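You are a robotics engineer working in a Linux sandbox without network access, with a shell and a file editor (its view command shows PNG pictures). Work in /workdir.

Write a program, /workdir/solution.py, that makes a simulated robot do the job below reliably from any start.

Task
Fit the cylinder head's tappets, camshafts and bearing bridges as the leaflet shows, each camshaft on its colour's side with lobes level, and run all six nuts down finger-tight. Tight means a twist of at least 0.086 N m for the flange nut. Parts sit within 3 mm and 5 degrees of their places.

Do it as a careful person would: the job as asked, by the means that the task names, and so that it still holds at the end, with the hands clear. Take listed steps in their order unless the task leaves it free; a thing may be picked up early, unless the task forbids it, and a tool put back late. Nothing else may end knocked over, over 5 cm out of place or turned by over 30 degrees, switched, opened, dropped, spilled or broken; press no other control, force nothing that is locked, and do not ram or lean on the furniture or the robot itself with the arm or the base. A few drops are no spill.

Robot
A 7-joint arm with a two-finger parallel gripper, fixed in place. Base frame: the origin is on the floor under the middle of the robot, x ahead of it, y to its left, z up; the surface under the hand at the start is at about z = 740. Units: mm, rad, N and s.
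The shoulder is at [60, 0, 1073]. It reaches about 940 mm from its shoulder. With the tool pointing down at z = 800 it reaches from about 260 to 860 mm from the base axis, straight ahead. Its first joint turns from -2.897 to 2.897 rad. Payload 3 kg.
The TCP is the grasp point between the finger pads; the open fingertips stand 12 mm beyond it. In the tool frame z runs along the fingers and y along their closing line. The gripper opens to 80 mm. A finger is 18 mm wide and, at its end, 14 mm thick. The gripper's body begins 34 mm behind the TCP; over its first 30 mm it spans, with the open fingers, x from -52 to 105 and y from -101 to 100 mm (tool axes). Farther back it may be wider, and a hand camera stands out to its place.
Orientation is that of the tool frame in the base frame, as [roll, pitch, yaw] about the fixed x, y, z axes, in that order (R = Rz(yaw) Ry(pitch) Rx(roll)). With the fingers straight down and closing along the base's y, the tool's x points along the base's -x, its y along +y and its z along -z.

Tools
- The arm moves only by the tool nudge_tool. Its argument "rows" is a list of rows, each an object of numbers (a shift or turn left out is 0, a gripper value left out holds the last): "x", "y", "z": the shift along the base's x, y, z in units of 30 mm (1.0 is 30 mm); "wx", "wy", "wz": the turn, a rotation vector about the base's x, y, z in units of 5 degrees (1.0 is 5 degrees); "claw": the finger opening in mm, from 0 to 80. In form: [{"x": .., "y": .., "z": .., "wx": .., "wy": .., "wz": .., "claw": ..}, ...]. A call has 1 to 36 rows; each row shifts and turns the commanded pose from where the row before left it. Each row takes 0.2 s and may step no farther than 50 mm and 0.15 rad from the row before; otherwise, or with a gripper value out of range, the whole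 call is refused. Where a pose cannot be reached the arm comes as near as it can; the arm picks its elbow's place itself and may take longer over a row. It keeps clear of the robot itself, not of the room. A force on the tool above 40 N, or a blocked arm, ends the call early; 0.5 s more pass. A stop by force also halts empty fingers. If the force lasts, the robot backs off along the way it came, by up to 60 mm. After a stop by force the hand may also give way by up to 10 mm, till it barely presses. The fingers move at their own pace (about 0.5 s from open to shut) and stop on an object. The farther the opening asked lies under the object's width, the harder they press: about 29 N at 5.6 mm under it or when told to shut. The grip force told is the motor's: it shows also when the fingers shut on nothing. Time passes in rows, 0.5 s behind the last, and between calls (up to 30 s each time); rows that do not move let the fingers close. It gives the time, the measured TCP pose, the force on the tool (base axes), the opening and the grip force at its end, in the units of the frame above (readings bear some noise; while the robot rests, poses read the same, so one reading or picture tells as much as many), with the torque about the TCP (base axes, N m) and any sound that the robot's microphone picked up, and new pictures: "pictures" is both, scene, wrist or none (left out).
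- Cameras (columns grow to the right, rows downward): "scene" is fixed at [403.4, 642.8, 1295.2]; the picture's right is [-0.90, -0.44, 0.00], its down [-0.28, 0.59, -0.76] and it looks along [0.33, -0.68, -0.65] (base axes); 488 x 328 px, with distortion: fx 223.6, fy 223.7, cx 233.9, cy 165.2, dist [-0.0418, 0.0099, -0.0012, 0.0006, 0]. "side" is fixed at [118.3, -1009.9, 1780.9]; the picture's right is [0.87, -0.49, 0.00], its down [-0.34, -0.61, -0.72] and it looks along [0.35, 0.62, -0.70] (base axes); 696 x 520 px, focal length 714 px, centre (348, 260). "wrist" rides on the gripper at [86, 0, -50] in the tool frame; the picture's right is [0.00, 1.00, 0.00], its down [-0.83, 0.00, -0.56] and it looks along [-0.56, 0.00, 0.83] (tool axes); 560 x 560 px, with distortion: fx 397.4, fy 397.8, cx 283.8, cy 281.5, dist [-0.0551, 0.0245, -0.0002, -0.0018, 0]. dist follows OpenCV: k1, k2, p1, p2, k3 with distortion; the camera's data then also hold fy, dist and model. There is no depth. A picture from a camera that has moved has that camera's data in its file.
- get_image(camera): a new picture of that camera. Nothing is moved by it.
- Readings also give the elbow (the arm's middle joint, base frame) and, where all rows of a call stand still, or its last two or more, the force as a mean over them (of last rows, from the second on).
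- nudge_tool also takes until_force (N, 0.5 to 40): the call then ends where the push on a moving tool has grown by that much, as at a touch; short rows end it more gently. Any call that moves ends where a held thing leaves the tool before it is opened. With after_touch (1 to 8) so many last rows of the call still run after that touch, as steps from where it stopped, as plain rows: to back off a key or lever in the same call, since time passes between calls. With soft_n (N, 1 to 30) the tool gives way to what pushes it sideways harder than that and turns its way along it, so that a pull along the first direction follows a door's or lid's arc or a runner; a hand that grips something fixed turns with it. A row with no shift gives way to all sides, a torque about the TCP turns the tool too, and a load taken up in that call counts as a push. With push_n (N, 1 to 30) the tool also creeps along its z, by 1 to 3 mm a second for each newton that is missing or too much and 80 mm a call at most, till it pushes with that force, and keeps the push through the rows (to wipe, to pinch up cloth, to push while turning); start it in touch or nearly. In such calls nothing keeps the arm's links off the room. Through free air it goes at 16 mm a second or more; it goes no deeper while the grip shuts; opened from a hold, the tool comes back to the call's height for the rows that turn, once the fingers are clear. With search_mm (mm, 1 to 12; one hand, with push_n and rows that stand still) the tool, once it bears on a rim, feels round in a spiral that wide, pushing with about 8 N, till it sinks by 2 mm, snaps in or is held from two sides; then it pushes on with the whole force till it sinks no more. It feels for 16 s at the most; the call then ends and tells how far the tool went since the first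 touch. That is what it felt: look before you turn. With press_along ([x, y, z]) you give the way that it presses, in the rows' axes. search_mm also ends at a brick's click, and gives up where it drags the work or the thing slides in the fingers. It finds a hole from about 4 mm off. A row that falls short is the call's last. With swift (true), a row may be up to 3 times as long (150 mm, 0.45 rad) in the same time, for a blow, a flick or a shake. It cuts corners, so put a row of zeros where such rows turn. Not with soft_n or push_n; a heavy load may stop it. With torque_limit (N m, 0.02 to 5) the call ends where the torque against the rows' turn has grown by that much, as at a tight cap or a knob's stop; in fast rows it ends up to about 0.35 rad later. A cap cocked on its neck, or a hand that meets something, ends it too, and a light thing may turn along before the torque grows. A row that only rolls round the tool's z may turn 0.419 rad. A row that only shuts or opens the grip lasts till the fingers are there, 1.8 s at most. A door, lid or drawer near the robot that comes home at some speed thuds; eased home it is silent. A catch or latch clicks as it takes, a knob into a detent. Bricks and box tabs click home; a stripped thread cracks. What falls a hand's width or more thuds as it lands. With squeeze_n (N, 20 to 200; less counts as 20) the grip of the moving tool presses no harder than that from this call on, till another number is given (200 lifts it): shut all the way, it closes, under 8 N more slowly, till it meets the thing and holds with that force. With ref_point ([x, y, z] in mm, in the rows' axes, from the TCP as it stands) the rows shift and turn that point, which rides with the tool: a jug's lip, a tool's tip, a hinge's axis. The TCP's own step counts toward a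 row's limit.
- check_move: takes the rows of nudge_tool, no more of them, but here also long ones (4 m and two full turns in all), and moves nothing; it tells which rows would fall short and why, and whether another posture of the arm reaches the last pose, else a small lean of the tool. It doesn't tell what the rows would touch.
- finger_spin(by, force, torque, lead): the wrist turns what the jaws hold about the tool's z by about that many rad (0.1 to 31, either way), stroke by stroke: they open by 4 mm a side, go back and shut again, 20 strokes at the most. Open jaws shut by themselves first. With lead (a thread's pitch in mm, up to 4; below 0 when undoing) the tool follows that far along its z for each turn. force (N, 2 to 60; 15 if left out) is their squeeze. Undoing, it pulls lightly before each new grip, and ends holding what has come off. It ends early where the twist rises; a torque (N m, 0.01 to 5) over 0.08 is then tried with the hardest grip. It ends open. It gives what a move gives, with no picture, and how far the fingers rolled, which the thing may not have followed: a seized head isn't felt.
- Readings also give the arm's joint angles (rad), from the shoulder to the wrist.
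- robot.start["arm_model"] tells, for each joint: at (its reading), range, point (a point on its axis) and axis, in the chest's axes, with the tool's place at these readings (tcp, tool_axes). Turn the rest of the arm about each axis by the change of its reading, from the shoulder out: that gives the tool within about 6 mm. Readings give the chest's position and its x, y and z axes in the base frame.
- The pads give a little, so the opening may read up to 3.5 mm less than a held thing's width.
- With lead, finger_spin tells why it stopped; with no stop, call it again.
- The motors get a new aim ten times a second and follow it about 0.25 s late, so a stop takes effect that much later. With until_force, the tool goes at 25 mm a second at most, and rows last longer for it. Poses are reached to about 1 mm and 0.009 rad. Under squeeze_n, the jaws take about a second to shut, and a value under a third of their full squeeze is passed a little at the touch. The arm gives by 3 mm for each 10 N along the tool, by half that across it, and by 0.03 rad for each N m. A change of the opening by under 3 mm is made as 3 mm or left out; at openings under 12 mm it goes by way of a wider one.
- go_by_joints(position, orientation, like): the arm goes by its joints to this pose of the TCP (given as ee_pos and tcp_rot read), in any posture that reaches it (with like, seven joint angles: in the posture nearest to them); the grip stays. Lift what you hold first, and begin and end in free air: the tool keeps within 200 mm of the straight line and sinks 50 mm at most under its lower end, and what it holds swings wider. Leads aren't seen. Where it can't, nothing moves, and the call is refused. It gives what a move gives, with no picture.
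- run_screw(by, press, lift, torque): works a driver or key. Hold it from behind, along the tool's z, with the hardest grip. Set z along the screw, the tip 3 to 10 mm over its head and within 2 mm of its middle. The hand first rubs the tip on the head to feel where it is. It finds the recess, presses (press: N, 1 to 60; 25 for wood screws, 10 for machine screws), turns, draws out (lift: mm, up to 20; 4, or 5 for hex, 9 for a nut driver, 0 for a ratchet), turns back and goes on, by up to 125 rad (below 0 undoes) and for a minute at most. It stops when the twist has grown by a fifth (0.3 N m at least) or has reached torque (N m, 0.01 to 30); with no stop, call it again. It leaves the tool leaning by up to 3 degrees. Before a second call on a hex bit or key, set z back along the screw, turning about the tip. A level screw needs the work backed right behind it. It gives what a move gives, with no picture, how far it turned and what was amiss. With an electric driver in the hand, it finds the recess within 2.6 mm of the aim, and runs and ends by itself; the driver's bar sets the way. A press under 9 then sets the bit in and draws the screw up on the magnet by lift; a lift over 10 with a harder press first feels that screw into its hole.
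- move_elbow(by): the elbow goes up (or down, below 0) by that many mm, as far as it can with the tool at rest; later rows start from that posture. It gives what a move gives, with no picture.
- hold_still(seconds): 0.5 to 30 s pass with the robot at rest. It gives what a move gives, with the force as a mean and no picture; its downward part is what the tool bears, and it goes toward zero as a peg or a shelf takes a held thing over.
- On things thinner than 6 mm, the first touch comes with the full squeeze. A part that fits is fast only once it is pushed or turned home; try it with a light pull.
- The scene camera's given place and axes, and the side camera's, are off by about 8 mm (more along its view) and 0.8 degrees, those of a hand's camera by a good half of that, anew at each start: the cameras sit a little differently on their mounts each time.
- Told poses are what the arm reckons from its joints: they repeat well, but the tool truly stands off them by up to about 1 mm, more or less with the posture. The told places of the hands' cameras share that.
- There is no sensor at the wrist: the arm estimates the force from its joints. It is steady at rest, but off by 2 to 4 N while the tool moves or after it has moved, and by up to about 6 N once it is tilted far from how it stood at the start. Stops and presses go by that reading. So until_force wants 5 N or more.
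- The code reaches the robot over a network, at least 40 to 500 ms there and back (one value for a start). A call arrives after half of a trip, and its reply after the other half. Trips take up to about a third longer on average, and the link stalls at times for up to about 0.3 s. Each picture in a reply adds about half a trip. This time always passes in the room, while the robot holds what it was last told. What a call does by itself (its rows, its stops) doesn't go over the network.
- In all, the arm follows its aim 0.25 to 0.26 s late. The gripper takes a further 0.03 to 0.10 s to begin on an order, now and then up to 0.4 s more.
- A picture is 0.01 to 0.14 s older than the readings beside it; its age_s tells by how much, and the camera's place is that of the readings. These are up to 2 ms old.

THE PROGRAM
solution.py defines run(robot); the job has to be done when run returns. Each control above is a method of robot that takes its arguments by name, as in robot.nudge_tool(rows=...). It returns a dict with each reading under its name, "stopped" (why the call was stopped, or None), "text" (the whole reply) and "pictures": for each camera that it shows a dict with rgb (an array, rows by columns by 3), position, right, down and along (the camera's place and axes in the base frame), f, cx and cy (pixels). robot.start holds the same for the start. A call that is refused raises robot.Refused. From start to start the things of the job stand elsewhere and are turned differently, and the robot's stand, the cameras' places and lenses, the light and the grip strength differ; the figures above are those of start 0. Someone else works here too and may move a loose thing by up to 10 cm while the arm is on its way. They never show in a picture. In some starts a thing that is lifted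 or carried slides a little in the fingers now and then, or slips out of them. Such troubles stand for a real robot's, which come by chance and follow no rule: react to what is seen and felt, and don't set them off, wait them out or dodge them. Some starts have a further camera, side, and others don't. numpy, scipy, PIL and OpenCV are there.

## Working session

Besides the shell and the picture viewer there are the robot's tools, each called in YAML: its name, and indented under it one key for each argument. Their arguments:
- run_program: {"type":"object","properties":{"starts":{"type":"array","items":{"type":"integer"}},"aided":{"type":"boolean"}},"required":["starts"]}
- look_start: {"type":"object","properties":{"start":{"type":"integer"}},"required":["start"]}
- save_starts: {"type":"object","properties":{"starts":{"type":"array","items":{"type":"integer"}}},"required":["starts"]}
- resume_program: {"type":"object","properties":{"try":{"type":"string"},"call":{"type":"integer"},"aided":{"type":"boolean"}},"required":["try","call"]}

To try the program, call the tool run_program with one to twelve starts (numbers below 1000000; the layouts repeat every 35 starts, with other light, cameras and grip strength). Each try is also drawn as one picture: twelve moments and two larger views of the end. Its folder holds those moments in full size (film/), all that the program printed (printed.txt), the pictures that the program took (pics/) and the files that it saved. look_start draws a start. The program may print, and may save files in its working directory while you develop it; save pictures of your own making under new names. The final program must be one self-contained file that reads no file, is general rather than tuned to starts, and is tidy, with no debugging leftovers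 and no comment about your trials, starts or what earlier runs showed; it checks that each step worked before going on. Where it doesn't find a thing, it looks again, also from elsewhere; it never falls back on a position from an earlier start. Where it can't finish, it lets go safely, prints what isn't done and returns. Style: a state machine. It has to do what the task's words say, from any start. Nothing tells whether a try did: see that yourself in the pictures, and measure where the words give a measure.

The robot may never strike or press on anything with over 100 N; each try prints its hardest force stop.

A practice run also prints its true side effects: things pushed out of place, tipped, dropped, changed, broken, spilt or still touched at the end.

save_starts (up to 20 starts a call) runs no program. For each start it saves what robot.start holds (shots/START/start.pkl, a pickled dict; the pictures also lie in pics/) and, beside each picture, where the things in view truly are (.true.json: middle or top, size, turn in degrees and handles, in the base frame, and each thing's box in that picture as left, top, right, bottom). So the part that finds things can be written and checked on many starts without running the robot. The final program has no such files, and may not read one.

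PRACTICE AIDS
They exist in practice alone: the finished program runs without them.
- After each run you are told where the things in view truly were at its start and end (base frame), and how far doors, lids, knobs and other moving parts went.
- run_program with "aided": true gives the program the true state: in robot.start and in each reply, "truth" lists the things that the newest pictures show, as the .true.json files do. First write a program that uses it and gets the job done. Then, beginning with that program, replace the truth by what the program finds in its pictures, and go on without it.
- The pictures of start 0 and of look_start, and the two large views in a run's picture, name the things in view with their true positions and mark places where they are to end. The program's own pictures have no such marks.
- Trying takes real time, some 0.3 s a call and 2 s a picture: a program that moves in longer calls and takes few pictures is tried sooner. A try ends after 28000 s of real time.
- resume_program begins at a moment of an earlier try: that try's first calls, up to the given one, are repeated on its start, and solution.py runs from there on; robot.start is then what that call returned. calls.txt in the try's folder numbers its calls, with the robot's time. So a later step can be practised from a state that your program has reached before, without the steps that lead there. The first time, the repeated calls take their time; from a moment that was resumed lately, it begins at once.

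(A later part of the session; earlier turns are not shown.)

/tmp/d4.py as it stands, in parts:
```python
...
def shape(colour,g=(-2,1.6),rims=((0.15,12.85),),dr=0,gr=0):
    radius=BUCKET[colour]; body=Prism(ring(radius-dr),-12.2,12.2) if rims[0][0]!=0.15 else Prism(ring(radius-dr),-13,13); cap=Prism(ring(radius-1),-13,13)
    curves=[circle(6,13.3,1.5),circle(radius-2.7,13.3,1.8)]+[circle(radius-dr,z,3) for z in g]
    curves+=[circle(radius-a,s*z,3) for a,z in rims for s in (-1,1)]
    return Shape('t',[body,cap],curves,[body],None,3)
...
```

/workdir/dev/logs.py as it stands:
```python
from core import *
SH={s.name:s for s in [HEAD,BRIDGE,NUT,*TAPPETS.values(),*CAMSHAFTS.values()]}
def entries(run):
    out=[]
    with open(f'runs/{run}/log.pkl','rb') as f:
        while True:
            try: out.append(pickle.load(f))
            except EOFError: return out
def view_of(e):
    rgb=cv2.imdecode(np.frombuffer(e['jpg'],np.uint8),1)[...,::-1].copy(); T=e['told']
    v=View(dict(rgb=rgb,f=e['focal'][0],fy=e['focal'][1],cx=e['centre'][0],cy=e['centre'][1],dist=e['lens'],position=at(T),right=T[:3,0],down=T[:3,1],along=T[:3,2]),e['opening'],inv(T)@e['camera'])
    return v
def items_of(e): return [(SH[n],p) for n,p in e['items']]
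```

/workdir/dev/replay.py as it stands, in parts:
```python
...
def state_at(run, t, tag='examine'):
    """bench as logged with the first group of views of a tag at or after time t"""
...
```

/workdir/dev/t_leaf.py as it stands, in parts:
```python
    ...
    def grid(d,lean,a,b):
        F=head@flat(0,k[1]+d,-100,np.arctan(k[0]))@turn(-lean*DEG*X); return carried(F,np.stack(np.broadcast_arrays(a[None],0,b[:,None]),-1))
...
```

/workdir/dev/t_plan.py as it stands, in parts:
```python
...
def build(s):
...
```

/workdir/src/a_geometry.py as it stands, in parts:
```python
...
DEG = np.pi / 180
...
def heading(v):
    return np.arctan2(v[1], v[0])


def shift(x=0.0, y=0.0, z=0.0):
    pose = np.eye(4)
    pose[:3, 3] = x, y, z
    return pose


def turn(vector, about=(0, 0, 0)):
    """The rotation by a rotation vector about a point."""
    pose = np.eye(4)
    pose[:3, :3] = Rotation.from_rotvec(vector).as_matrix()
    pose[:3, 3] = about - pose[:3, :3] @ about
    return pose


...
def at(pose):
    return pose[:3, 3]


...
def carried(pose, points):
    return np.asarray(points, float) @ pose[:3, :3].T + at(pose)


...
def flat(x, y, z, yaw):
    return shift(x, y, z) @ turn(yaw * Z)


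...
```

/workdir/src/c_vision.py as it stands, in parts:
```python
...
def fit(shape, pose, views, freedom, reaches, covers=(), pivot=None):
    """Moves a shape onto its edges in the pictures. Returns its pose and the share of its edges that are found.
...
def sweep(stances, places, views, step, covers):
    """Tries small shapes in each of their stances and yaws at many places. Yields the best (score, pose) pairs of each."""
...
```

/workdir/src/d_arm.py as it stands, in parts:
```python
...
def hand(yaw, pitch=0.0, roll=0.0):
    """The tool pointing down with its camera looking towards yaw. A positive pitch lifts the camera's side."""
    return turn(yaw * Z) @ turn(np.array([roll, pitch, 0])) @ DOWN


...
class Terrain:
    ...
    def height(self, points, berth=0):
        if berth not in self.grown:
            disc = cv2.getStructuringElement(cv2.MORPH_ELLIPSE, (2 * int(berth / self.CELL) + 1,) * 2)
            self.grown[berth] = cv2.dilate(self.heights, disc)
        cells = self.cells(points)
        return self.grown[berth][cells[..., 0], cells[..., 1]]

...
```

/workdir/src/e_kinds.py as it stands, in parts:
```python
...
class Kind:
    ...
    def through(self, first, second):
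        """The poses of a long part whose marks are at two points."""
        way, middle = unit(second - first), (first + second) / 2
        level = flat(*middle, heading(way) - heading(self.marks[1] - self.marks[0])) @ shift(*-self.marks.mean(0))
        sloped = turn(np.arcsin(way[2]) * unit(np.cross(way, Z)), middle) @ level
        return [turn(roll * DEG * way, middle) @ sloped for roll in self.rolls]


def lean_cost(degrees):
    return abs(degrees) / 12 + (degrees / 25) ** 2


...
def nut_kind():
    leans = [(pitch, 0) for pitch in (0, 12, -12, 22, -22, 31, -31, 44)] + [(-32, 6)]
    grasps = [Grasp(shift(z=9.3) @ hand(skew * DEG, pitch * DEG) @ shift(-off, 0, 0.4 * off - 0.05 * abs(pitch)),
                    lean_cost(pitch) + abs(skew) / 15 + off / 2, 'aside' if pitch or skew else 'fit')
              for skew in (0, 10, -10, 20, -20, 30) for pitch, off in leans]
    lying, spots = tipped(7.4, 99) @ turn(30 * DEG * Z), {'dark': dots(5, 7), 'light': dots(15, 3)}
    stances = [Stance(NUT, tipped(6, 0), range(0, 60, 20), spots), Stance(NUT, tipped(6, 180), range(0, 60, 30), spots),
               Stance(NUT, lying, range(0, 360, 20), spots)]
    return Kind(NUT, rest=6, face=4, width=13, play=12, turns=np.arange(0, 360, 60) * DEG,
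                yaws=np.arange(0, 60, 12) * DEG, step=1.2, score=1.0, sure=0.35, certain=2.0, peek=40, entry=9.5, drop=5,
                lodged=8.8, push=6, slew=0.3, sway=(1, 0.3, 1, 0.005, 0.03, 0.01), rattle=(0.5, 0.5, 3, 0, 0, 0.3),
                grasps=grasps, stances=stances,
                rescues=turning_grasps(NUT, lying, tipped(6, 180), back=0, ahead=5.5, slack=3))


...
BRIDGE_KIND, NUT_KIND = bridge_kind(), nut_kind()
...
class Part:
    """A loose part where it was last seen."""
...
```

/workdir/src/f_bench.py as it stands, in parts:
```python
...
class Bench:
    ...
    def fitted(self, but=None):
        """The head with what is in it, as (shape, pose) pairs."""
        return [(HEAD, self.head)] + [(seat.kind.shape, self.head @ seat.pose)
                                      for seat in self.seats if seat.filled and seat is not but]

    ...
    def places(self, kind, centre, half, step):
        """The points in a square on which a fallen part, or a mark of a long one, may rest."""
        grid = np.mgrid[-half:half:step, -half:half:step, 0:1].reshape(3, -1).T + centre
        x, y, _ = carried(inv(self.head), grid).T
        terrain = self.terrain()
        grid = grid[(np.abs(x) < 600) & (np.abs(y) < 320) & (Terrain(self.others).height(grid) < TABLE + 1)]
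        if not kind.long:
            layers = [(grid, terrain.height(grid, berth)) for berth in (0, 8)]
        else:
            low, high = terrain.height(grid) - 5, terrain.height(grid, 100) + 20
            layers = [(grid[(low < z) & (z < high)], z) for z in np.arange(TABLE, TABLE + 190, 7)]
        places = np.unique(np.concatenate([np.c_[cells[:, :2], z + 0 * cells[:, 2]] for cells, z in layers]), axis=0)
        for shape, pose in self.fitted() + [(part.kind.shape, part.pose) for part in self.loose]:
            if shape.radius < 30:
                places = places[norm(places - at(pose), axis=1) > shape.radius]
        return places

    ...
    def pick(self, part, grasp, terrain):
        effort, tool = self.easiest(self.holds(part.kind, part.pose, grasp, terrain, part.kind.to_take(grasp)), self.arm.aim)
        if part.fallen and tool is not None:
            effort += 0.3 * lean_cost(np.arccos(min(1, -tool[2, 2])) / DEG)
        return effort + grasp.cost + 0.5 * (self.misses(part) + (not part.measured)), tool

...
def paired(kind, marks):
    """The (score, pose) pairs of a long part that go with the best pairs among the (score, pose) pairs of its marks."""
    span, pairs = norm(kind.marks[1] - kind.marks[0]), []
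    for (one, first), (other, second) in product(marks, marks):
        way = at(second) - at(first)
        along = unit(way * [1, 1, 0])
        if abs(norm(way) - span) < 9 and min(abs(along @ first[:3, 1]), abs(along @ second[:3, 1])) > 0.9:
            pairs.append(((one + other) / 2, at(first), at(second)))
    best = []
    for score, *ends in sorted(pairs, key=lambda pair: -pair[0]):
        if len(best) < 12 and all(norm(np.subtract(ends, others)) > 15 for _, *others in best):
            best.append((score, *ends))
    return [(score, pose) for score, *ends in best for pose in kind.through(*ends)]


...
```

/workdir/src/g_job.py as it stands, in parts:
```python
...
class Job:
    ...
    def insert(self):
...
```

View /workdir/pics/a.png

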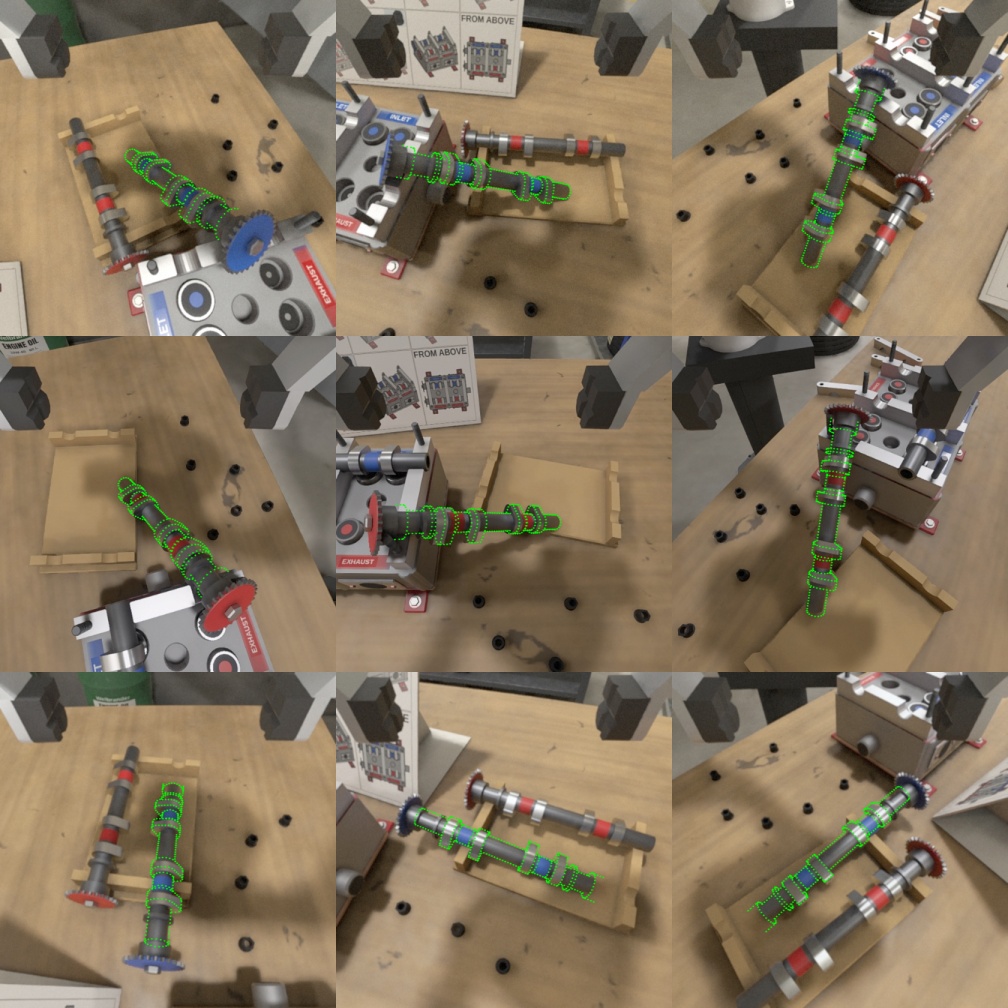

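```bash
cd /workdir && python3 - <<'E'
def sub(p,a,b,n=1):
    s=open(p).read(); assert a in s,(p,a); open(p,'w').write(s.replace(a,b,n))
p='src/f_bench.py'
sub(p,"if len(best) < 12 and all(","if len(best) < max(4, 12 // len(kind.rolls)) and all(")
p='src/e_kinds.py'
sub(p,"        return [turn(roll * DEG * way, middle) @ sloped for roll in self.rolls]","        return [shift(*slip * way) @ turn(roll * DEG * way, middle) @ sloped for roll in self.rolls for slip in (0, -7, 7)]")
sub(p,'"""The poses of a long part whose marks are at two points."""','"""The poses of a long part whose marks are at about two points."""')
E
(timeout 400 python3 dev/t_st.py 106:examine:1409 286:examine:900 322:examine:1320 322:search:900 142:again:180 | sed 's/  */ /g' > /tmp/o1.txt 2>&1 &
cat > /tmp/d5.py <<'E'
import sys; sys.path.insert(0,'dev')
from t_plan import *
for s in (0,13):
    b=build(s); b.loose=[]
    for x in b.seats: x.filled=x.step<6
    terrain=b.terrain()
    for y in (-120,-100,-80,-55,-30,0,30,70):
        print(s,y,''.join('#' if all(b.pick(Part(NUT_KIND,b.head@flat(x,y,-94,0.3)),g,terrain)[0]==np.inf for g in NUT_KIND.grasps) else '.' for x in range(120,150,3)),end=' | ')
    print()
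    for x in (-60,0,60):
        print(s,'front',x,''.join('#' if all(b.pick(Part(NUT_KIND,b.head@flat(x,-y,-94,0.3)),g,terrain)[0]==np.inf for g in NUT_KIND.grasps) else '.' for y in range(97,127,3)),end=' | ')
    print()
E
python3 /tmp/d5.py; wait); cat /tmp/o1.txt
```

```text
0 -120 .......... | 0 -100 ##........ | 0 -80 ####...... | 0 -55 #####..... | 0 -30 #########. | 0 0 ########## | 0 30 ########## | 0 70 ########.. | 
0 front -60 #########. | 0 front 0 ####...... | 0 front 60 #########. | 
13 -120 .......... | 13 -100 ##........ | 13 -80 ####...... | 13 -55 #####..... | 13 -30 #########. | 13 0 ########## | 13 30 ########## | 13 70 ########.. | 
13 front -60 #########. | 13 front 0 ####...... | 13 front 60 #########. | 
106:examine:1409 blue camshaft 3 30s TRUE ['[189. 24. -14.] t148'] | q0.53 s2.04 [189. 24. -14.] t148 | q0.20 s1.38 [199. 28. -21.] t117
286:examine:900 red camshaft 3 30s TRUE ['[177. -22. -14.] t43'] | q0.68 s2.47 [178. -22. -12.] t43 | q0.20 s1.50 [188. -19. -18.] t46 | q0.16 s1.22 [ 25. -58. 29.] t94
322:examine:1320 blue camshaft 3 27s TRUE ['[266. 91. -63.] t9'] | q0.22 s1.40 [289. 89. -63.] t28 | q0.14 s1.27 [255. 91. -70.] t65
322:search:900 red tappet 8 48s TRUE ['[-452. 209. -87.] t90', '[-210. 21. -87.] t90'] | q0.58 s1.93 [-211. 21. -86.] t90 | q0.32 s1.81 [-319. -168. -65.] t178 | q0.32 s1.79 [-452. 208. -89.] t179
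142:again:180 blue tappet 3 12s TRUE ['[-280. 162. -85.] t90'] | q0.57 s2.32 [-279. 161. -86.] t94 | q0.22 s1.54 [-113. 80. 37.] t178 | q0.26 s1.50 [-85. 70. 12.] t175
```

```bash
cd /workdir && sed -i 's/(0, 12, -12, 22, -22, 31, -31, 44)\] + \[(-32, 6)\]/(0, 12, -12, 22, -22, 31, -31, 44, 51)] + [(-32, 6)]/' src/e_kinds.py && (python3 /tmp/d5.py | head -2 > /tmp/o1.txt &
cat > /tmp/d6.py <<'E'
import sys; sys.path.insert(0,'dev')
from replay import *
b,G,kind=state_at('013_start322',1320); V=[view_of(e) for e in G]
f=sorted(sweep(kind.stances,b.places(kind,G[0]['spot'],25+kind.shape.radius,2.8),V,2,b.fitted()),key=lambda f:-f[0])
for s,p in f[:8]: print(round(s,2),at(inv(b.head)@p).round(),round(heading((inv(b.head)@p)[:,1])/DEG),end=' | ')
print(); P=paired(kind,f)
for s,p in P[::36]: print(round(s,2),carried(inv(b.head)@p,kind.marks).round().tolist())
best=max((fit(kind.shape,p,V,(3,3,3,.2,.03,.03),(10,8,6,4,3,2,2),b.fitted()) for s,p in P[:72]),key=lambda r:r[1]); print(best[1],carried(inv(b.head)@best[0],kind.marks).round().tolist())
E
python3 /tmp/d6.py; wait); cat /tmp/o1.txt
```

```text
1.23 [328.  86. -69.] 165 | 1.07 [328.  86. -69.] -165 | 0.87 [328.  86. -76.] 135 | 0.75 [221.  94. -69.] -165 | 0.73 [330.  88. -76.] -75 | 0.73 [330.  84. -76.] -105 | 0.72 [328.  86. -76.] -135 | 0.7 [229.  94. -48.] 165 | 
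0.99 [[324.0, 86.0, -69.0], [225.0, 93.0, -69.0]]
0.99 [[225.0, 93.0, -69.0], [324.0, 86.0, -69.0]]
0.96 [[327.0, 86.0, -69.0], [230.0, 94.0, -48.0]]
0.96 [[230.0, 94.0, -48.0], [327.0, 86.0, -69.0]]
0.27217456114176347 [[227.0, 93.0, -63.0], [326.0, 86.0, -70.0]]
0 -120 .......... | 0 -100 ##........ | 0 -80 ####...... | 0 -55 #####..... | 0 -30 #########. | 0 0 ########## | 0 30 ########## | 0 70 ########.. | 
0 front -60 #########. | 0 front 0 ####...... | 0 front 60 ########.. | 
```

```bash
cd /workdir && python3 - <<'E'
def sub(p,a,b,n=1):
    s=open(p).read(); assert a in s,(p,a); open(p,'w').write(s.replace(a,b,n))
p='src/e_kinds.py'
sub(p,"(0, 12, -12, 22, -22, 31, -31, 44, 51)] + [(-32, 6)]","(0, 12, -12, 22, -22, 31, -31, 44)] + [(-22, -6), (-32, -6), (31, 6), (46, 6)]")
sub(p,"""shift(z=9.3) @ hand(skew * DEG, pitch * DEG) @ shift(-off, 0, 0.4 * off - 0.05 * abs(pitch)),
                    lean_cost(pitch) + abs(skew) / 15 + off / 2,""","""flat(0, 0, 9.3, skew * DEG) @ shift(off) @ hand(0, pitch * DEG) @ shift(z=-0.05 * abs(pitch)),
                    lean_cost(pitch) + abs(skew) / 15 + abs(off) / 2,""")
p='src/f_bench.py'
sub(p,"""            low, high = terrain.height(grid) - 5, terrain.height(grid, 100) + 20
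            layers = [(grid[(low < z) & (z < high)], z) for z in""","""            layers = [(grid[z < terrain.height(grid, 100) + 20], z) for z in""")
E
(python3 /tmp/d5.py | head -2 > /tmp/o1.txt & timeout 400 python3 dev/t_st.py 322:examine:1320 | sed 's/  */ /g'; wait); cat /tmp/o1.txt
```

```text
322:examine:1320 blue camshaft 3 36s TRUE ['[266. 91. -63.] t9'] | q0.53 s2.25 [265. 91. -63.] t8
0 -120 .......... | 0 -100 .......... | 0 -80 #......... | 0 -55 ##........ | 0 -30 #######... | 0 0 #########. | 0 30 ########.. | 0 70 ######.... | 
0 front -60 #######... | 0 front 0 ##........ | 0 front 60 #######... | 
```

```bash
cd /workdir && ls && wc -l src/*.py && cat build.py && python3 build.py && python3 -c "import ast;ast.parse(open('solution.py').read())" && wc solution.py
```

```text
all.txt
build.py
dev
ev
n
old
pics
runs
shots
solution.py
src
start0
  169 src/a_geometry.py
  144 src/b_shapes.py
  356 src/c_vision.py
  237 src/d_arm.py
  226 src/e_kinds.py
  307 src/f_bench.py
  466 src/g_job.py
 1905 total
import sys, glob, re
dev = len(sys.argv) > 1
text = ''.join(open(f).read().rstrip('\n') + '\n\n\n' for f in sorted(glob.glob('/workdir/src/[a-y]_*.py'))).rstrip('\n') + '\n'
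if dev:
    text += open('/workdir/dev/hooks.py').read() + f'LAST_STEP = {sys.argv[1]}\n' + ''.join(open(f).read() for f in sys.argv[2:])
else:
    text = ''.join(l for l in text.splitlines(True) if not l.rstrip().endswith('#dev'))
compile(text, 'solution.py', 'exec')
open('/workdir/solution.py', 'w').write(text)
print(len(text.splitlines()), 'lines')
1863 lines
 1863 11295 91622 solution.py
```

```bash
cd /workdir && cat src/g_job.py
```

```text
# ---------------------------------------------------------------- the job

class State(Enum):
    FIND_HEAD = auto()
    CALIBRATE = auto()
    SURVEY = auto()
    CHOOSE = auto()
    APPROACH = auto()
    GRASP = auto()
    SLIDE = auto()
    CARRY = auto()
    SET_DOWN = auto()
    ALIGN = auto()
    INSERT = auto()
    FASTEN = auto()
    VERIFY = auto()
    PUT_BACK = auto()
    LOOK_AGAIN = auto()
    SEARCH = auto()
    EXAMINE = auto()
    INSPECT = auto()
    WITHDRAW = auto()
    DONE = auto()


ABOVE_ALL = TABLE + 305    # the hand stays higher than this until it has seen what stands on the bench
TORQUE, THREAD = 0.14, 1.25
SURVEYED = ((300, 80), (260, -130), (100, 270), (-120, 270), (-260, 110), (-320, -100))


class Job:
    """The state machine. Each state has a method of its name, which returns the next state."""

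    def __init__(self, robot):
        self.robot, self.arm = robot, Arm(robot)
        self.correction = np.eye(4)
        self.bench = self.move = None
        self.head_views = []
        self.leads = []                      # where a fallen part may lie
        self.searches = self.setbacks = 0    # since a part was last fitted

    def run(self):
        state = State.FIND_HEAD
        while state is not State.DONE:
            note('==', state.name)  #dev
            try:
                state = getattr(self, state.name.lower())()
            except self.robot.Refused as refusal:
                print(f'The robot refused a call: {refusal}')
                self.arm.aim = self.arm.measured()
                state = State.DONE if state is State.WITHDRAW else State.WITHDRAW

    # ------------------------------------------------------------ seeing and moving

    def look(self):
        return View(self.robot.get_image(camera='wrist')['pictures']['wrist'], self.arm.opening, self.correction)

    def holds(self):
        return self.arm.reply['gripper_force'] > 5 and self.arm.opening > 9

    def travel(self, goal, opening=None, then=()):
        """Takes the hand, and what it holds, to a pose from which it can go on through the poses `then`."""
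        arm, terrain = self.arm, self.bench.terrain()
        points = hand_points(round(max(arm.opening, opening or 0)))
        if self.holds():
            points = np.r_[points, carried(self.move.held, self.move.part.kind.shape.skin)]
        elif arm.skewed():
            arm.square_up(terrain, points)
            note('squared', arm.reply['joint angles'])  #dev
        way = arm.route(goal, terrain, points)
        if way is None or not arm.reaches(way + list(then)):
            note('no way', way is None, at(goal), np.array(attitude(goal)) / DEG, arm.stretch(goal), arm.twist(goal), arm.reply['joint angles'])  #dev
            return False
        return arm.follow(way, claw=opening)

    def look_at(self, target, distance, pitches, twist=None, lowest=0.0, aside=0.0):
        """A list with one picture of a target, or an empty one if the arm can't get there."""
        twist = self.arm.twist(self.arm.aim) if twist is None else twist * DEG
        for tool in self.bench.viewpoints(target, distance, pitches, twist, lowest, aside)[:12:2]:
            if self.travel(tool, 80):
                return [self.look()]
        return []

    def look_round(self, target, distance, pitches, lowest):
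        """Pictures of a target from three sides."""
        nearest = np.copysign(115, self.arm.twist(self.arm.aim))
        return [view for twist in (nearest, 0, -nearest) for view in self.look_at(target, distance, pitches, twist, lowest)]

    def measure_held(self, view):
        """Finds how the part sits in the fingers, if the picture shows that well."""
        move, kind = self.move, self.move.part.kind
        starts = twists(x=(0, -3, 3), z=(0, -3, 3, 7), pitch=(0, -7, 7, -14, 14) if kind.long else (0,))
        pose, quality = best_fit(kind.shape, view.tool @ move.held, [view], kind.sway, starts, pivot=view.tool)
        note('held', kind.name, f'q{quality:.2f}', six(inv(view.tool) @ pose @ move.grasp.tool), 'w', self.arm.opening)  #dev
        keep('held', view, [(kind.shape, pose)], prior=view.tool @ move.held)  #dev
        if quality > kind.sure and not move.grasp.slack:
            move.held = inv(view.tool) @ pose

    def head_in(self, view, covers):
        """The head's pose as a picture shows it. This takes out the arm's error in its present posture."""
        head = self.bench.head
        pose, quality = fit(HEAD, head, [view], (1, 1, 0.7, 0, 0, 0.002), CLOSING_IN, covers + self.bench.fitted()[1:])
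        note('head', f'q{quality:.2f}', six(inv(head) @ pose))  #dev
        return pose if quality > 0.3 and alike(pose, head, 3.5, 0.02) else head

    def gap(self):
        """How high the tool is over where it has the part in its place."""
        return at(self.arm.measured())[2] - at(self.move.place)[2]

    def let_go(self):
        move = self.move
        self.arm.grip(move.part.kind.to_leave(move.grasp))
        self.arm.rise(move.part.kind.peek, 15)

    def lost(self):
        """The part is no longer in the fingers, and it isn't known how it lies."""
        part = self.move.part
        part.pose, part.fallen = self.arm.aim @ self.move.held, True
        note('LOST', part.kind.name, at(inv(self.bench.head) @ part.pose))  #dev
        return State.LOOK_AGAIN

    def missed(self):
        """The part wasn't seen or gripped as expected."""
        part = self.move.part
        part.fallen |= self.bench.misses(part) > 0
        self.bench.missed.append((part.kind, at(part.pose)))
        note('MISSED', part.kind.name, at(inv(self.bench.head) @ part.pose))  #dev
        return State.LOOK_AGAIN

    def fitted(self):
        self.move.seat.filled = True
        self.searches = self.setbacks = 0
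        return State.CHOOSE

    # ------------------------------------------------------------ finding the things

    def find_head(self):
        def sighting(view, centre=(200, 0, DECK), half=750, step=4):
            found = Plan([view], centre, half, step).seek(HEAD, shift(z=DECK), np.arange(0, 360, 6) * DEG, 1)
            return found[0] if found else (0, shift(500, 0, DECK))

        def guesses():
            views = [View(picture, self.arm.opening if camera == 'wrist' else None)
                     for camera, picture in self.robot.start['pictures'].items()]
            yield from sorted(map(sighting, views), key=lambda found: -found[0])
            for bearing in (0, 45, 90, -45, -90):
                for view in self.look_at(carried(turn(bearing * DEG * Z), (560, 0, DECK)), 450, (26, 18, 10), 0, ABOVE_ALL):
                    yield sighting(view)

        for score, guess in guesses():
            self.bench = Bench(self.arm, guess)
            for view in self.look_at(at(guess), 380, (30, 22, 14), -120, ABOVE_ALL) if score > 0.4 else ():
                note('guess', score, at(guess))  #dev
                score, self.bench.head = sighting(view, at(guess), 260, 3)
                note('seen', score, at(self.bench.head))  #dev
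                if score > 0.6:
                    return State.CALIBRATE
        print('The cylinder head was not found.')
        return State.WITHDRAW

    def calibrate(self):
        head = self.bench.head
        for twist, aside, pitches in ((-130, 95, (30, 22, 14)), (-70, -95, (14, 22, 30)), (0, 0, (34, 26, 18)),
                                      (70, 95, (14, 22, 30)), (130, -95, (30, 22, 14))):
            self.head_views += self.look_at(at(head), 325, pitches, twist, ABOVE_ALL, aside)
        if len(self.head_views) < 3:
            return State.WITHDRAW
        self.bench.head, self.correction = calibrate(reconcile(head, self.head_views), [], self.head_views, CLOSING_IN)
        note('cal', six(self.bench.head), six(self.correction))  #dev
        return State.SURVEY

    def survey(self):
        bench = self.bench
        views = [view for x, y in SURVEYED
                 for view in self.look_at(carried(bench.head, (x, y, -90)), 430, (32, 24, 16, 8), None, ABOVE_ALL)]
        bench.others = corners_of(other_things(self.head_views + views, bench.head), bench.head)
        bench.update(views, at(bench.head), 540)
        marks = [(kind.shape, part.pose) for kind in TAPPET_KINDS.values() for part in bench.candidates(kind)]
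        bench.head, self.correction = calibrate(bench.head, marks, self.head_views + views, (6, 5, 4, 3, 3, 2, 2, 2, 1.5))
        note('cal', six(bench.head), six(self.correction))  #dev
        bench.refine(views, bench.loose)
        for view in self.head_views: keep('cal', view, [(HEAD, bench.head)])  #dev
        for view in views: keep('survey', view, [(p.kind.shape, p.pose) for p in bench.loose], head=bench.head, others=bench.others)  #dev
        inventory(bench)  #dev
        return State.CHOOSE

    # ------------------------------------------------------------ taking a part

    def choose(self):
        seats = self.bench.next_seats()
        if not seats or seats[0].step > LAST_STEP:  #dev
            return State.INSPECT  #dev
        if not seats:
            return State.INSPECT
        seats = [seat for seat in seats if seat.failures < 6]
        if not seats or self.setbacks > 14:
            return State.WITHDRAW
        self.move = self.bench.best_move(seats)
        if self.move is None:
            return State.SEARCH if self.searches < 3 else State.WITHDRAW
        m = self.move; note('move', m.part.kind.name, at(inv(self.bench.head) @ m.part.pose), m.grasp.use, f'c{m.cost:.1f}', np.array(attitude(m.pick)) / DEG, '->', at(m.seat.pose) if m.seat else f'aside {m.grasp.tilt} {at(inv(self.bench.head) @ m.goal)}', np.array(attitude(inv(self.bench.head) @ m.place)) / DEG)  #dev
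        return State.APPROACH

    def approach(self):
        move, bench = self.move, self.bench
        part, kind = move.part, move.part.kind
        if not self.travel(shift(z=kind.peek) @ move.pick, kind.to_take(move.grasp), [move.pick]):
            bench.shunned.append(move.pick)
            self.setbacks += 0.5
            return State.LOOK_AGAIN if self.arm.reply['stopped'] else State.CHOOSE
        view = self.look()
        starts = twists(x=(0, -3, 3), y=(0, -3, 3), yaw=(0, 20, -20) if kind is NUT_KIND and not part.fallen else (0,))
        if part.fallen:
            pivot, freedom = shift(*at(part.pose)), (2, 2, 0.5, 0.01, 0.01, 0.03)
        else:
            pivot, freedom = part.pose, (3, 3, 0.7, 0.04 * (kind in CAMSHAFT_KINDS.values()), 0, kind.slew)
        pose, quality = best_fit(kind.shape, part.pose, [view], freedom, starts, bench.fitted(), pivot)
        note('peek', f'q{quality:.2f}', six(inv(part.pose) @ pose))  #dev
        keep('peek', view, [(kind.shape, pose)], prior=part.pose)  #dev
        if quality < kind.sure * (0.6 if part.fallen else 1):
            return self.missed()
        as_planned = part.measured or alike(pose, part.pose, 3, 4 * DEG)
        move.pick = pose @ inv(part.pose) @ move.pick
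        part.pose, part.measured = pose, True
        return State.GRASP if as_planned else State.CHOOSE

    def grasp(self):
        move, arm = self.move, self.arm
        part, kind = move.part, move.part.kind
        over = shift(z=kind.peek) @ move.pick
        arm.follow([over])
        short = arm.feel(move.pick, 8, 5, 2.5)
        note('down', short, six(inv(move.pick) @ arm.measured()))  #dev
        if short < 2.5:
            arm.settle(move.pick)
            note('settled', six(inv(move.pick) @ arm.measured()))  #dev
            if move.grasp.use == 'push':
                return State.SLIDE
            arm.grip(0)
            note('grip', arm.opening, arm.reply['gripper_force'])  #dev
            if self.holds() and abs(arm.opening - kind.width) < 2.5 + move.grasp.slack:
                self.bench.loose.remove(part)
                move.held = shift(*at(inv(arm.measured()) @ move.pick) * (1, 0, 1)) @ move.held
                if kind is NUT_KIND and part.seat:
                    return State.FASTEN
                return State.SLIDE if move.grasp.use == 'drag' else State.CARRY
            arm.grip(kind.to_take(move.grasp))
        arm.follow([over], 15)
        self.bench.shunned.append(move.pick)
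        return self.missed()

    def slide(self):
        move, arm = self.move, self.arm
        arm.feel(move.place, 12, 5, 10)
        move.part.pose = arm.aim @ move.held
        if move.grasp.use == 'push':
            arm.follow([shift(*4 * unit(at(move.pick) - at(move.place))) @ arm.aim])
        self.let_go()
        return State.LOOK_AGAIN

    def carry(self):
        move, arm, kind = self.move, self.arm, self.move.part.kind
        arm.rise(kind.peek - 15, 10)
        if not self.holds():
            return self.lost()
        self.measure_held(self.look())
        goal = move.goal @ inv(move.held)
        arrived = self.travel(shift(z=kind.entry + 7 if move.seat else 20) @ goal, then=[goal])
        if not self.holds():
            return self.lost()
        if not arrived:
            self.bench.shunned.append(move.place)
            return State.PUT_BACK
        return State.ALIGN if move.seat else State.SET_DOWN

    def set_down(self):
        move, arm, part = self.move, self.arm, self.move.part
        self.measure_held(self.look())
        place = move.goal @ inv(move.held)
        arm.follow([shift(z=20) @ place], 15)
        if self.holds():
            arm.feel(shift(z=-2) @ place, 6, 2, 5)
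        note('set down', six(inv(place) @ arm.measured()), arm.reply['force'])  #dev
        if not self.holds():
            return self.lost()
        self.let_go()
        self.setbacks += 1
        part.pose, part.measured = move.goal, False
        if part.fallen:
            self.leads = [part]
            return State.EXAMINE
        self.bench.loose.append(part)
        return State.CHOOSE

    # ------------------------------------------------------------ fitting it

    def align(self):
        move, arm, kind = self.move, self.arm, self.move.part.kind
        for _ in range(4):
            view = self.look()
            self.measure_held(view)
            head = self.head_in(view, [(kind.shape, view.tool @ move.held)])
            move.place = head @ inv(self.bench.head) @ move.goal @ inv(move.held)
            wanted = shift(z=kind.entry + 7) @ move.place
            error = wanted @ inv(view.tool)
            aside = norm((carried(error, at(view.tool @ move.held)) - at(view.tool @ move.held))[:2])
            note('align', six(inv(view.tool) @ wanted), aside)  #dev
            keep('align', view, [(HEAD, head), (kind.shape, view.tool @ move.held)], head=self.bench.head)  #dev
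            move.bias = arm.aim @ inv(view.tool)
            if aside < 0.6 and norm(turn_of(error)) < 0.012:
                break
            arm.follow([move.bias @ wanted], 10)
            if not self.holds():
                return self.lost()
        return State.INSERT

    def insert(self):
        move, arm, kind = self.move, self.arm, self.move.part.kind
        arm.feel(shift(z=kind.drop or -2) @ move.bias @ move.place, kind.push, 2, 4.5)
        note('insert', 'gap', self.gap(), six(inv(move.place) @ arm.measured()), arm.reply['force'])  #dev
        if self.gap() > kind.lodged and self.holds():
            arm.press(8, search_mm=3)
            note('search', 'gap', self.gap(), six(inv(move.place) @ arm.measured()), arm.reply['stopped'])  #dev
        if self.gap() > kind.lodged and self.holds():
            keep('stuck', self.look(), [])  #dev
            move.seat.failures += 1
            arm.follow([shift(z=kind.entry + 7) @ move.place], 10)
            if not self.holds():
                return self.lost()
            return State.ALIGN if move.seat.failures % 3 else State.PUT_BACK
        if kind is NUT_KIND:
            return State.FASTEN if self.holds() else self.lost()
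        self.let_go()
        return State.VERIFY

    def fasten(self):
        move, arm = self.move, self.arm
        centred = move.place @ move.held @ move.grasp.tool    # the usual grasp on the nut when it is down
        height = self.gap()
        move.place, move.held = centred, inv(move.grasp.tool)
        arm.grip(NUT_KIND.to_leave(move.grasp))
        for _ in range(6):
            goal = shift(*at(centred) + height * Z) @ hand(attitude(arm.aim)[0])
            arm.follow([goal], 5)
            arm.settle(goal)
            arm.spin(by=31, force=20, torque=TORQUE, lead=THREAD)
            height = self.gap()
            note('spin', 'gap', self.gap(), six(inv(move.place) @ arm.measured())[:22], arm.reply['text'].split('chest axes')[1].split('\n', 1)[1].replace('\n', ' '))  #dev
            twisted_tight = 'twist' in (arm.reply['stopped'] or '')
            if twisted_tight or height < -4:
                break
        if twisted_tight and height < 3:
            arm.rise(NUT_KIND.peek, 15)
            keep('spun', self.look(), [])  #dev
            return self.fitted()
        move.seat.failures += 1
        if twisted_tight:    # it has jammed before it is down, and has to come off again
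            arm.spin(by=-31, force=20, lead=-THREAD)
            note('undo', 'gap', self.gap(), arm.opening, arm.reply['stopped'])  #dev
        if self.holds():
            arm.rise(NUT_KIND.entry, 10)
        return State.ALIGN if self.holds() else self.lost()

    def verify(self):
        move, bench, kind = self.move, self.bench, self.move.part.kind
        view = self.look()
        seated = self.head_in(view, [(kind.shape, move.goal)]) @ inv(bench.head) @ move.goal
        pose, quality = best_fit(kind.shape, seated, [view], kind.rattle, twists(z=(0, 3, 6)), bench.fitted())
        note('verify', f'q{quality:.2f}', six(inv(seated) @ pose))  #dev
        keep('verify', view, [(kind.shape, pose, bench.fitted())], prior=seated)  #dev
        if quality > kind.sure and is_home(inv(seated) @ pose):
            return self.fitted()
        move.seat.failures += 1
        return self.lost()

    # ------------------------------------------------------------ when a part isn't where it should be

    def put_back(self):
        move, part = self.move, self.move.part
        move.seat, move.goal, part.fallen = None, move.pick @ inv(move.grasp.tool), True
        if not self.travel(shift(z=20) @ move.goal @ inv(move.held)):
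            now = self.arm.aim @ move.held
            move.goal = shift(z=-self.bench.terrain().headroom(carried(now, part.kind.shape.skin), 0)) @ now
        return State.SET_DOWN if self.holds() else self.lost()

    def look_again(self):
        bench, part, kind = self.bench, self.move.part, self.move.part.kind
        self.setbacks += 1
        spot = np.r_[at(part.pose)[:2], bench.level + 15]
        lowest = DECK + 60 + kind.shape.radius
        if part.fallen:
            self.arm.grip(max(self.arm.opening, kind.width + 6))
            self.arm.rise(max(0.0, lowest + 20 - at(self.arm.aim)[2]), 20)
        views = self.look_round(spot, 300 + 1.3 * kind.shape.radius, (24, 16, 32, 8), lowest)
        known = bench.loose = [other for other in bench.loose if other is not part]
        bench.update(views, spot, 260)
        if part.fallen:    # what has newly turned up of its kind may lie in any way
            bench.loose = [new for new in bench.loose
                           if new.kind is not kind or any(norm(at(new.pose) - at(old.pose)) < 8 for old in known)]
        self.leads = [part] if part.fallen and bench.misses(part) else []
        if part.fallen or bench.lacks(kind):
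            self.leads += bench.strays(kind, views, spot, 220)
        for view in views: keep('again', view, [(p.kind.shape, p.pose) for p in bench.loose + self.leads[:1]], **snapshot(self, kind, spot))  #dev
        inventory(bench, self.leads)  #dev
        return State.EXAMINE if part.fallen or self.leads else State.CHOOSE

    def search(self):
        bench = self.bench
        self.searches += 1
        twist = 100 * np.cos(2 * self.searches)
        views = [view for x, y in SURVEYED + ((0, -170), (0, 0))
                 for view in self.look_at(carried(bench.head, (x, 0.8 * y, -90)), 430, (16, 24, 8, 32), twist, ABOVE_ALL)]
        bench.update(views, at(bench.head), 540)
        kinds = dict.fromkeys(seat.kind for seat in bench.next_seats())
        self.leads = [lead for kind in kinds if bench.lacks(kind) for lead in bench.strays(kind, views, at(bench.head), 480)]
        for view in views: keep('search', view, [(p.kind.shape, p.pose) for p in bench.loose + self.leads[:1]], **snapshot(self, list(kinds)[0], at(bench.head)))  #dev
        inventory(bench, self.leads)  #dev
        return State.EXAMINE

    def examine(self):
        if not self.leads:
            return State.CHOOSE if self.searches else State.SEARCH
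        bench, lead = self.bench, self.leads.pop(0)
        kind, radius = lead.kind, lead.kind.shape.radius
        bench.loose.append(lead)
        views = self.look_round(at(lead.pose), 150 + 1.1 * radius, (4, 14, 24, 34), (DECK + 60 + radius / 2) * kind.long)
        bench.loose.remove(lead)
        found = bench.strays(kind, views, at(lead.pose), 25 + radius, fine=True)
        note('examined', ' | '.join(f'q{p.quality:.2f} s{p.score:.2f} {at(inv(bench.head) @ p.pose)} t{np.arccos(p.pose[2, 2]) / DEG:.0f}' for p in found))  #dev
        for view in views: keep('examine', view, [(p.kind.shape, p.pose) for p in found[:1]], **snapshot(self, kind, at(lead.pose)))  #dev
        if not found or found[0].score < kind.certain:
            bench.missed.append((kind, at(lead.pose)))
            return State.EXAMINE
        bench.adopt(found[0])
        return State.CHOOSE

    # ------------------------------------------------------------ the end

    def inspect(self):
        bench = self.bench
        views = [view for twist in (-60, 60) for view in self.look_at(at(bench.head), 270, (16, 24, 8), twist)]
        for view in views: keep('inspect', view, bench.fitted(), head=bench.head)  #dev
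        for seat in bench.seats:
            if views and seat.filled and seat.kind not in TAPPET_KINDS.values():
                kind, seated = seat.kind, bench.head @ seat.pose
                starts = twists(yaw=(0, 20, -20) if kind is NUT_KIND else (0,))
                pose, quality = best_fit(kind.shape, seated, views, kind.rattle, starts, bench.fitted(but=seat))
                note('inspect', kind.name, f'q{quality:.2f}', six(inv(seated) @ pose))  #dev
                seat.filled = quality < kind.sure or is_home(inv(seated) @ pose)
        return State.WITHDRAW

    def withdraw(self):
        arm = self.arm
        if self.holds():
            arm.feel(shift(z=TABLE - at(arm.aim)[2]) @ arm.aim, 8, 5, 0)
            self.let_go()
        arm.rise(max(0.0, ABOVE_ALL + 30 - at(arm.aim)[2]))
        for seat in self.bench.seats:
            if not seat.filled:
                print(f'Not done: the {seat.kind.name} at {at(seat.pose)[:2]} mm from the middle of the head.')
        return State.DONE


def run(robot):
    watch(robot)  #dev
    Job(robot).run()
```

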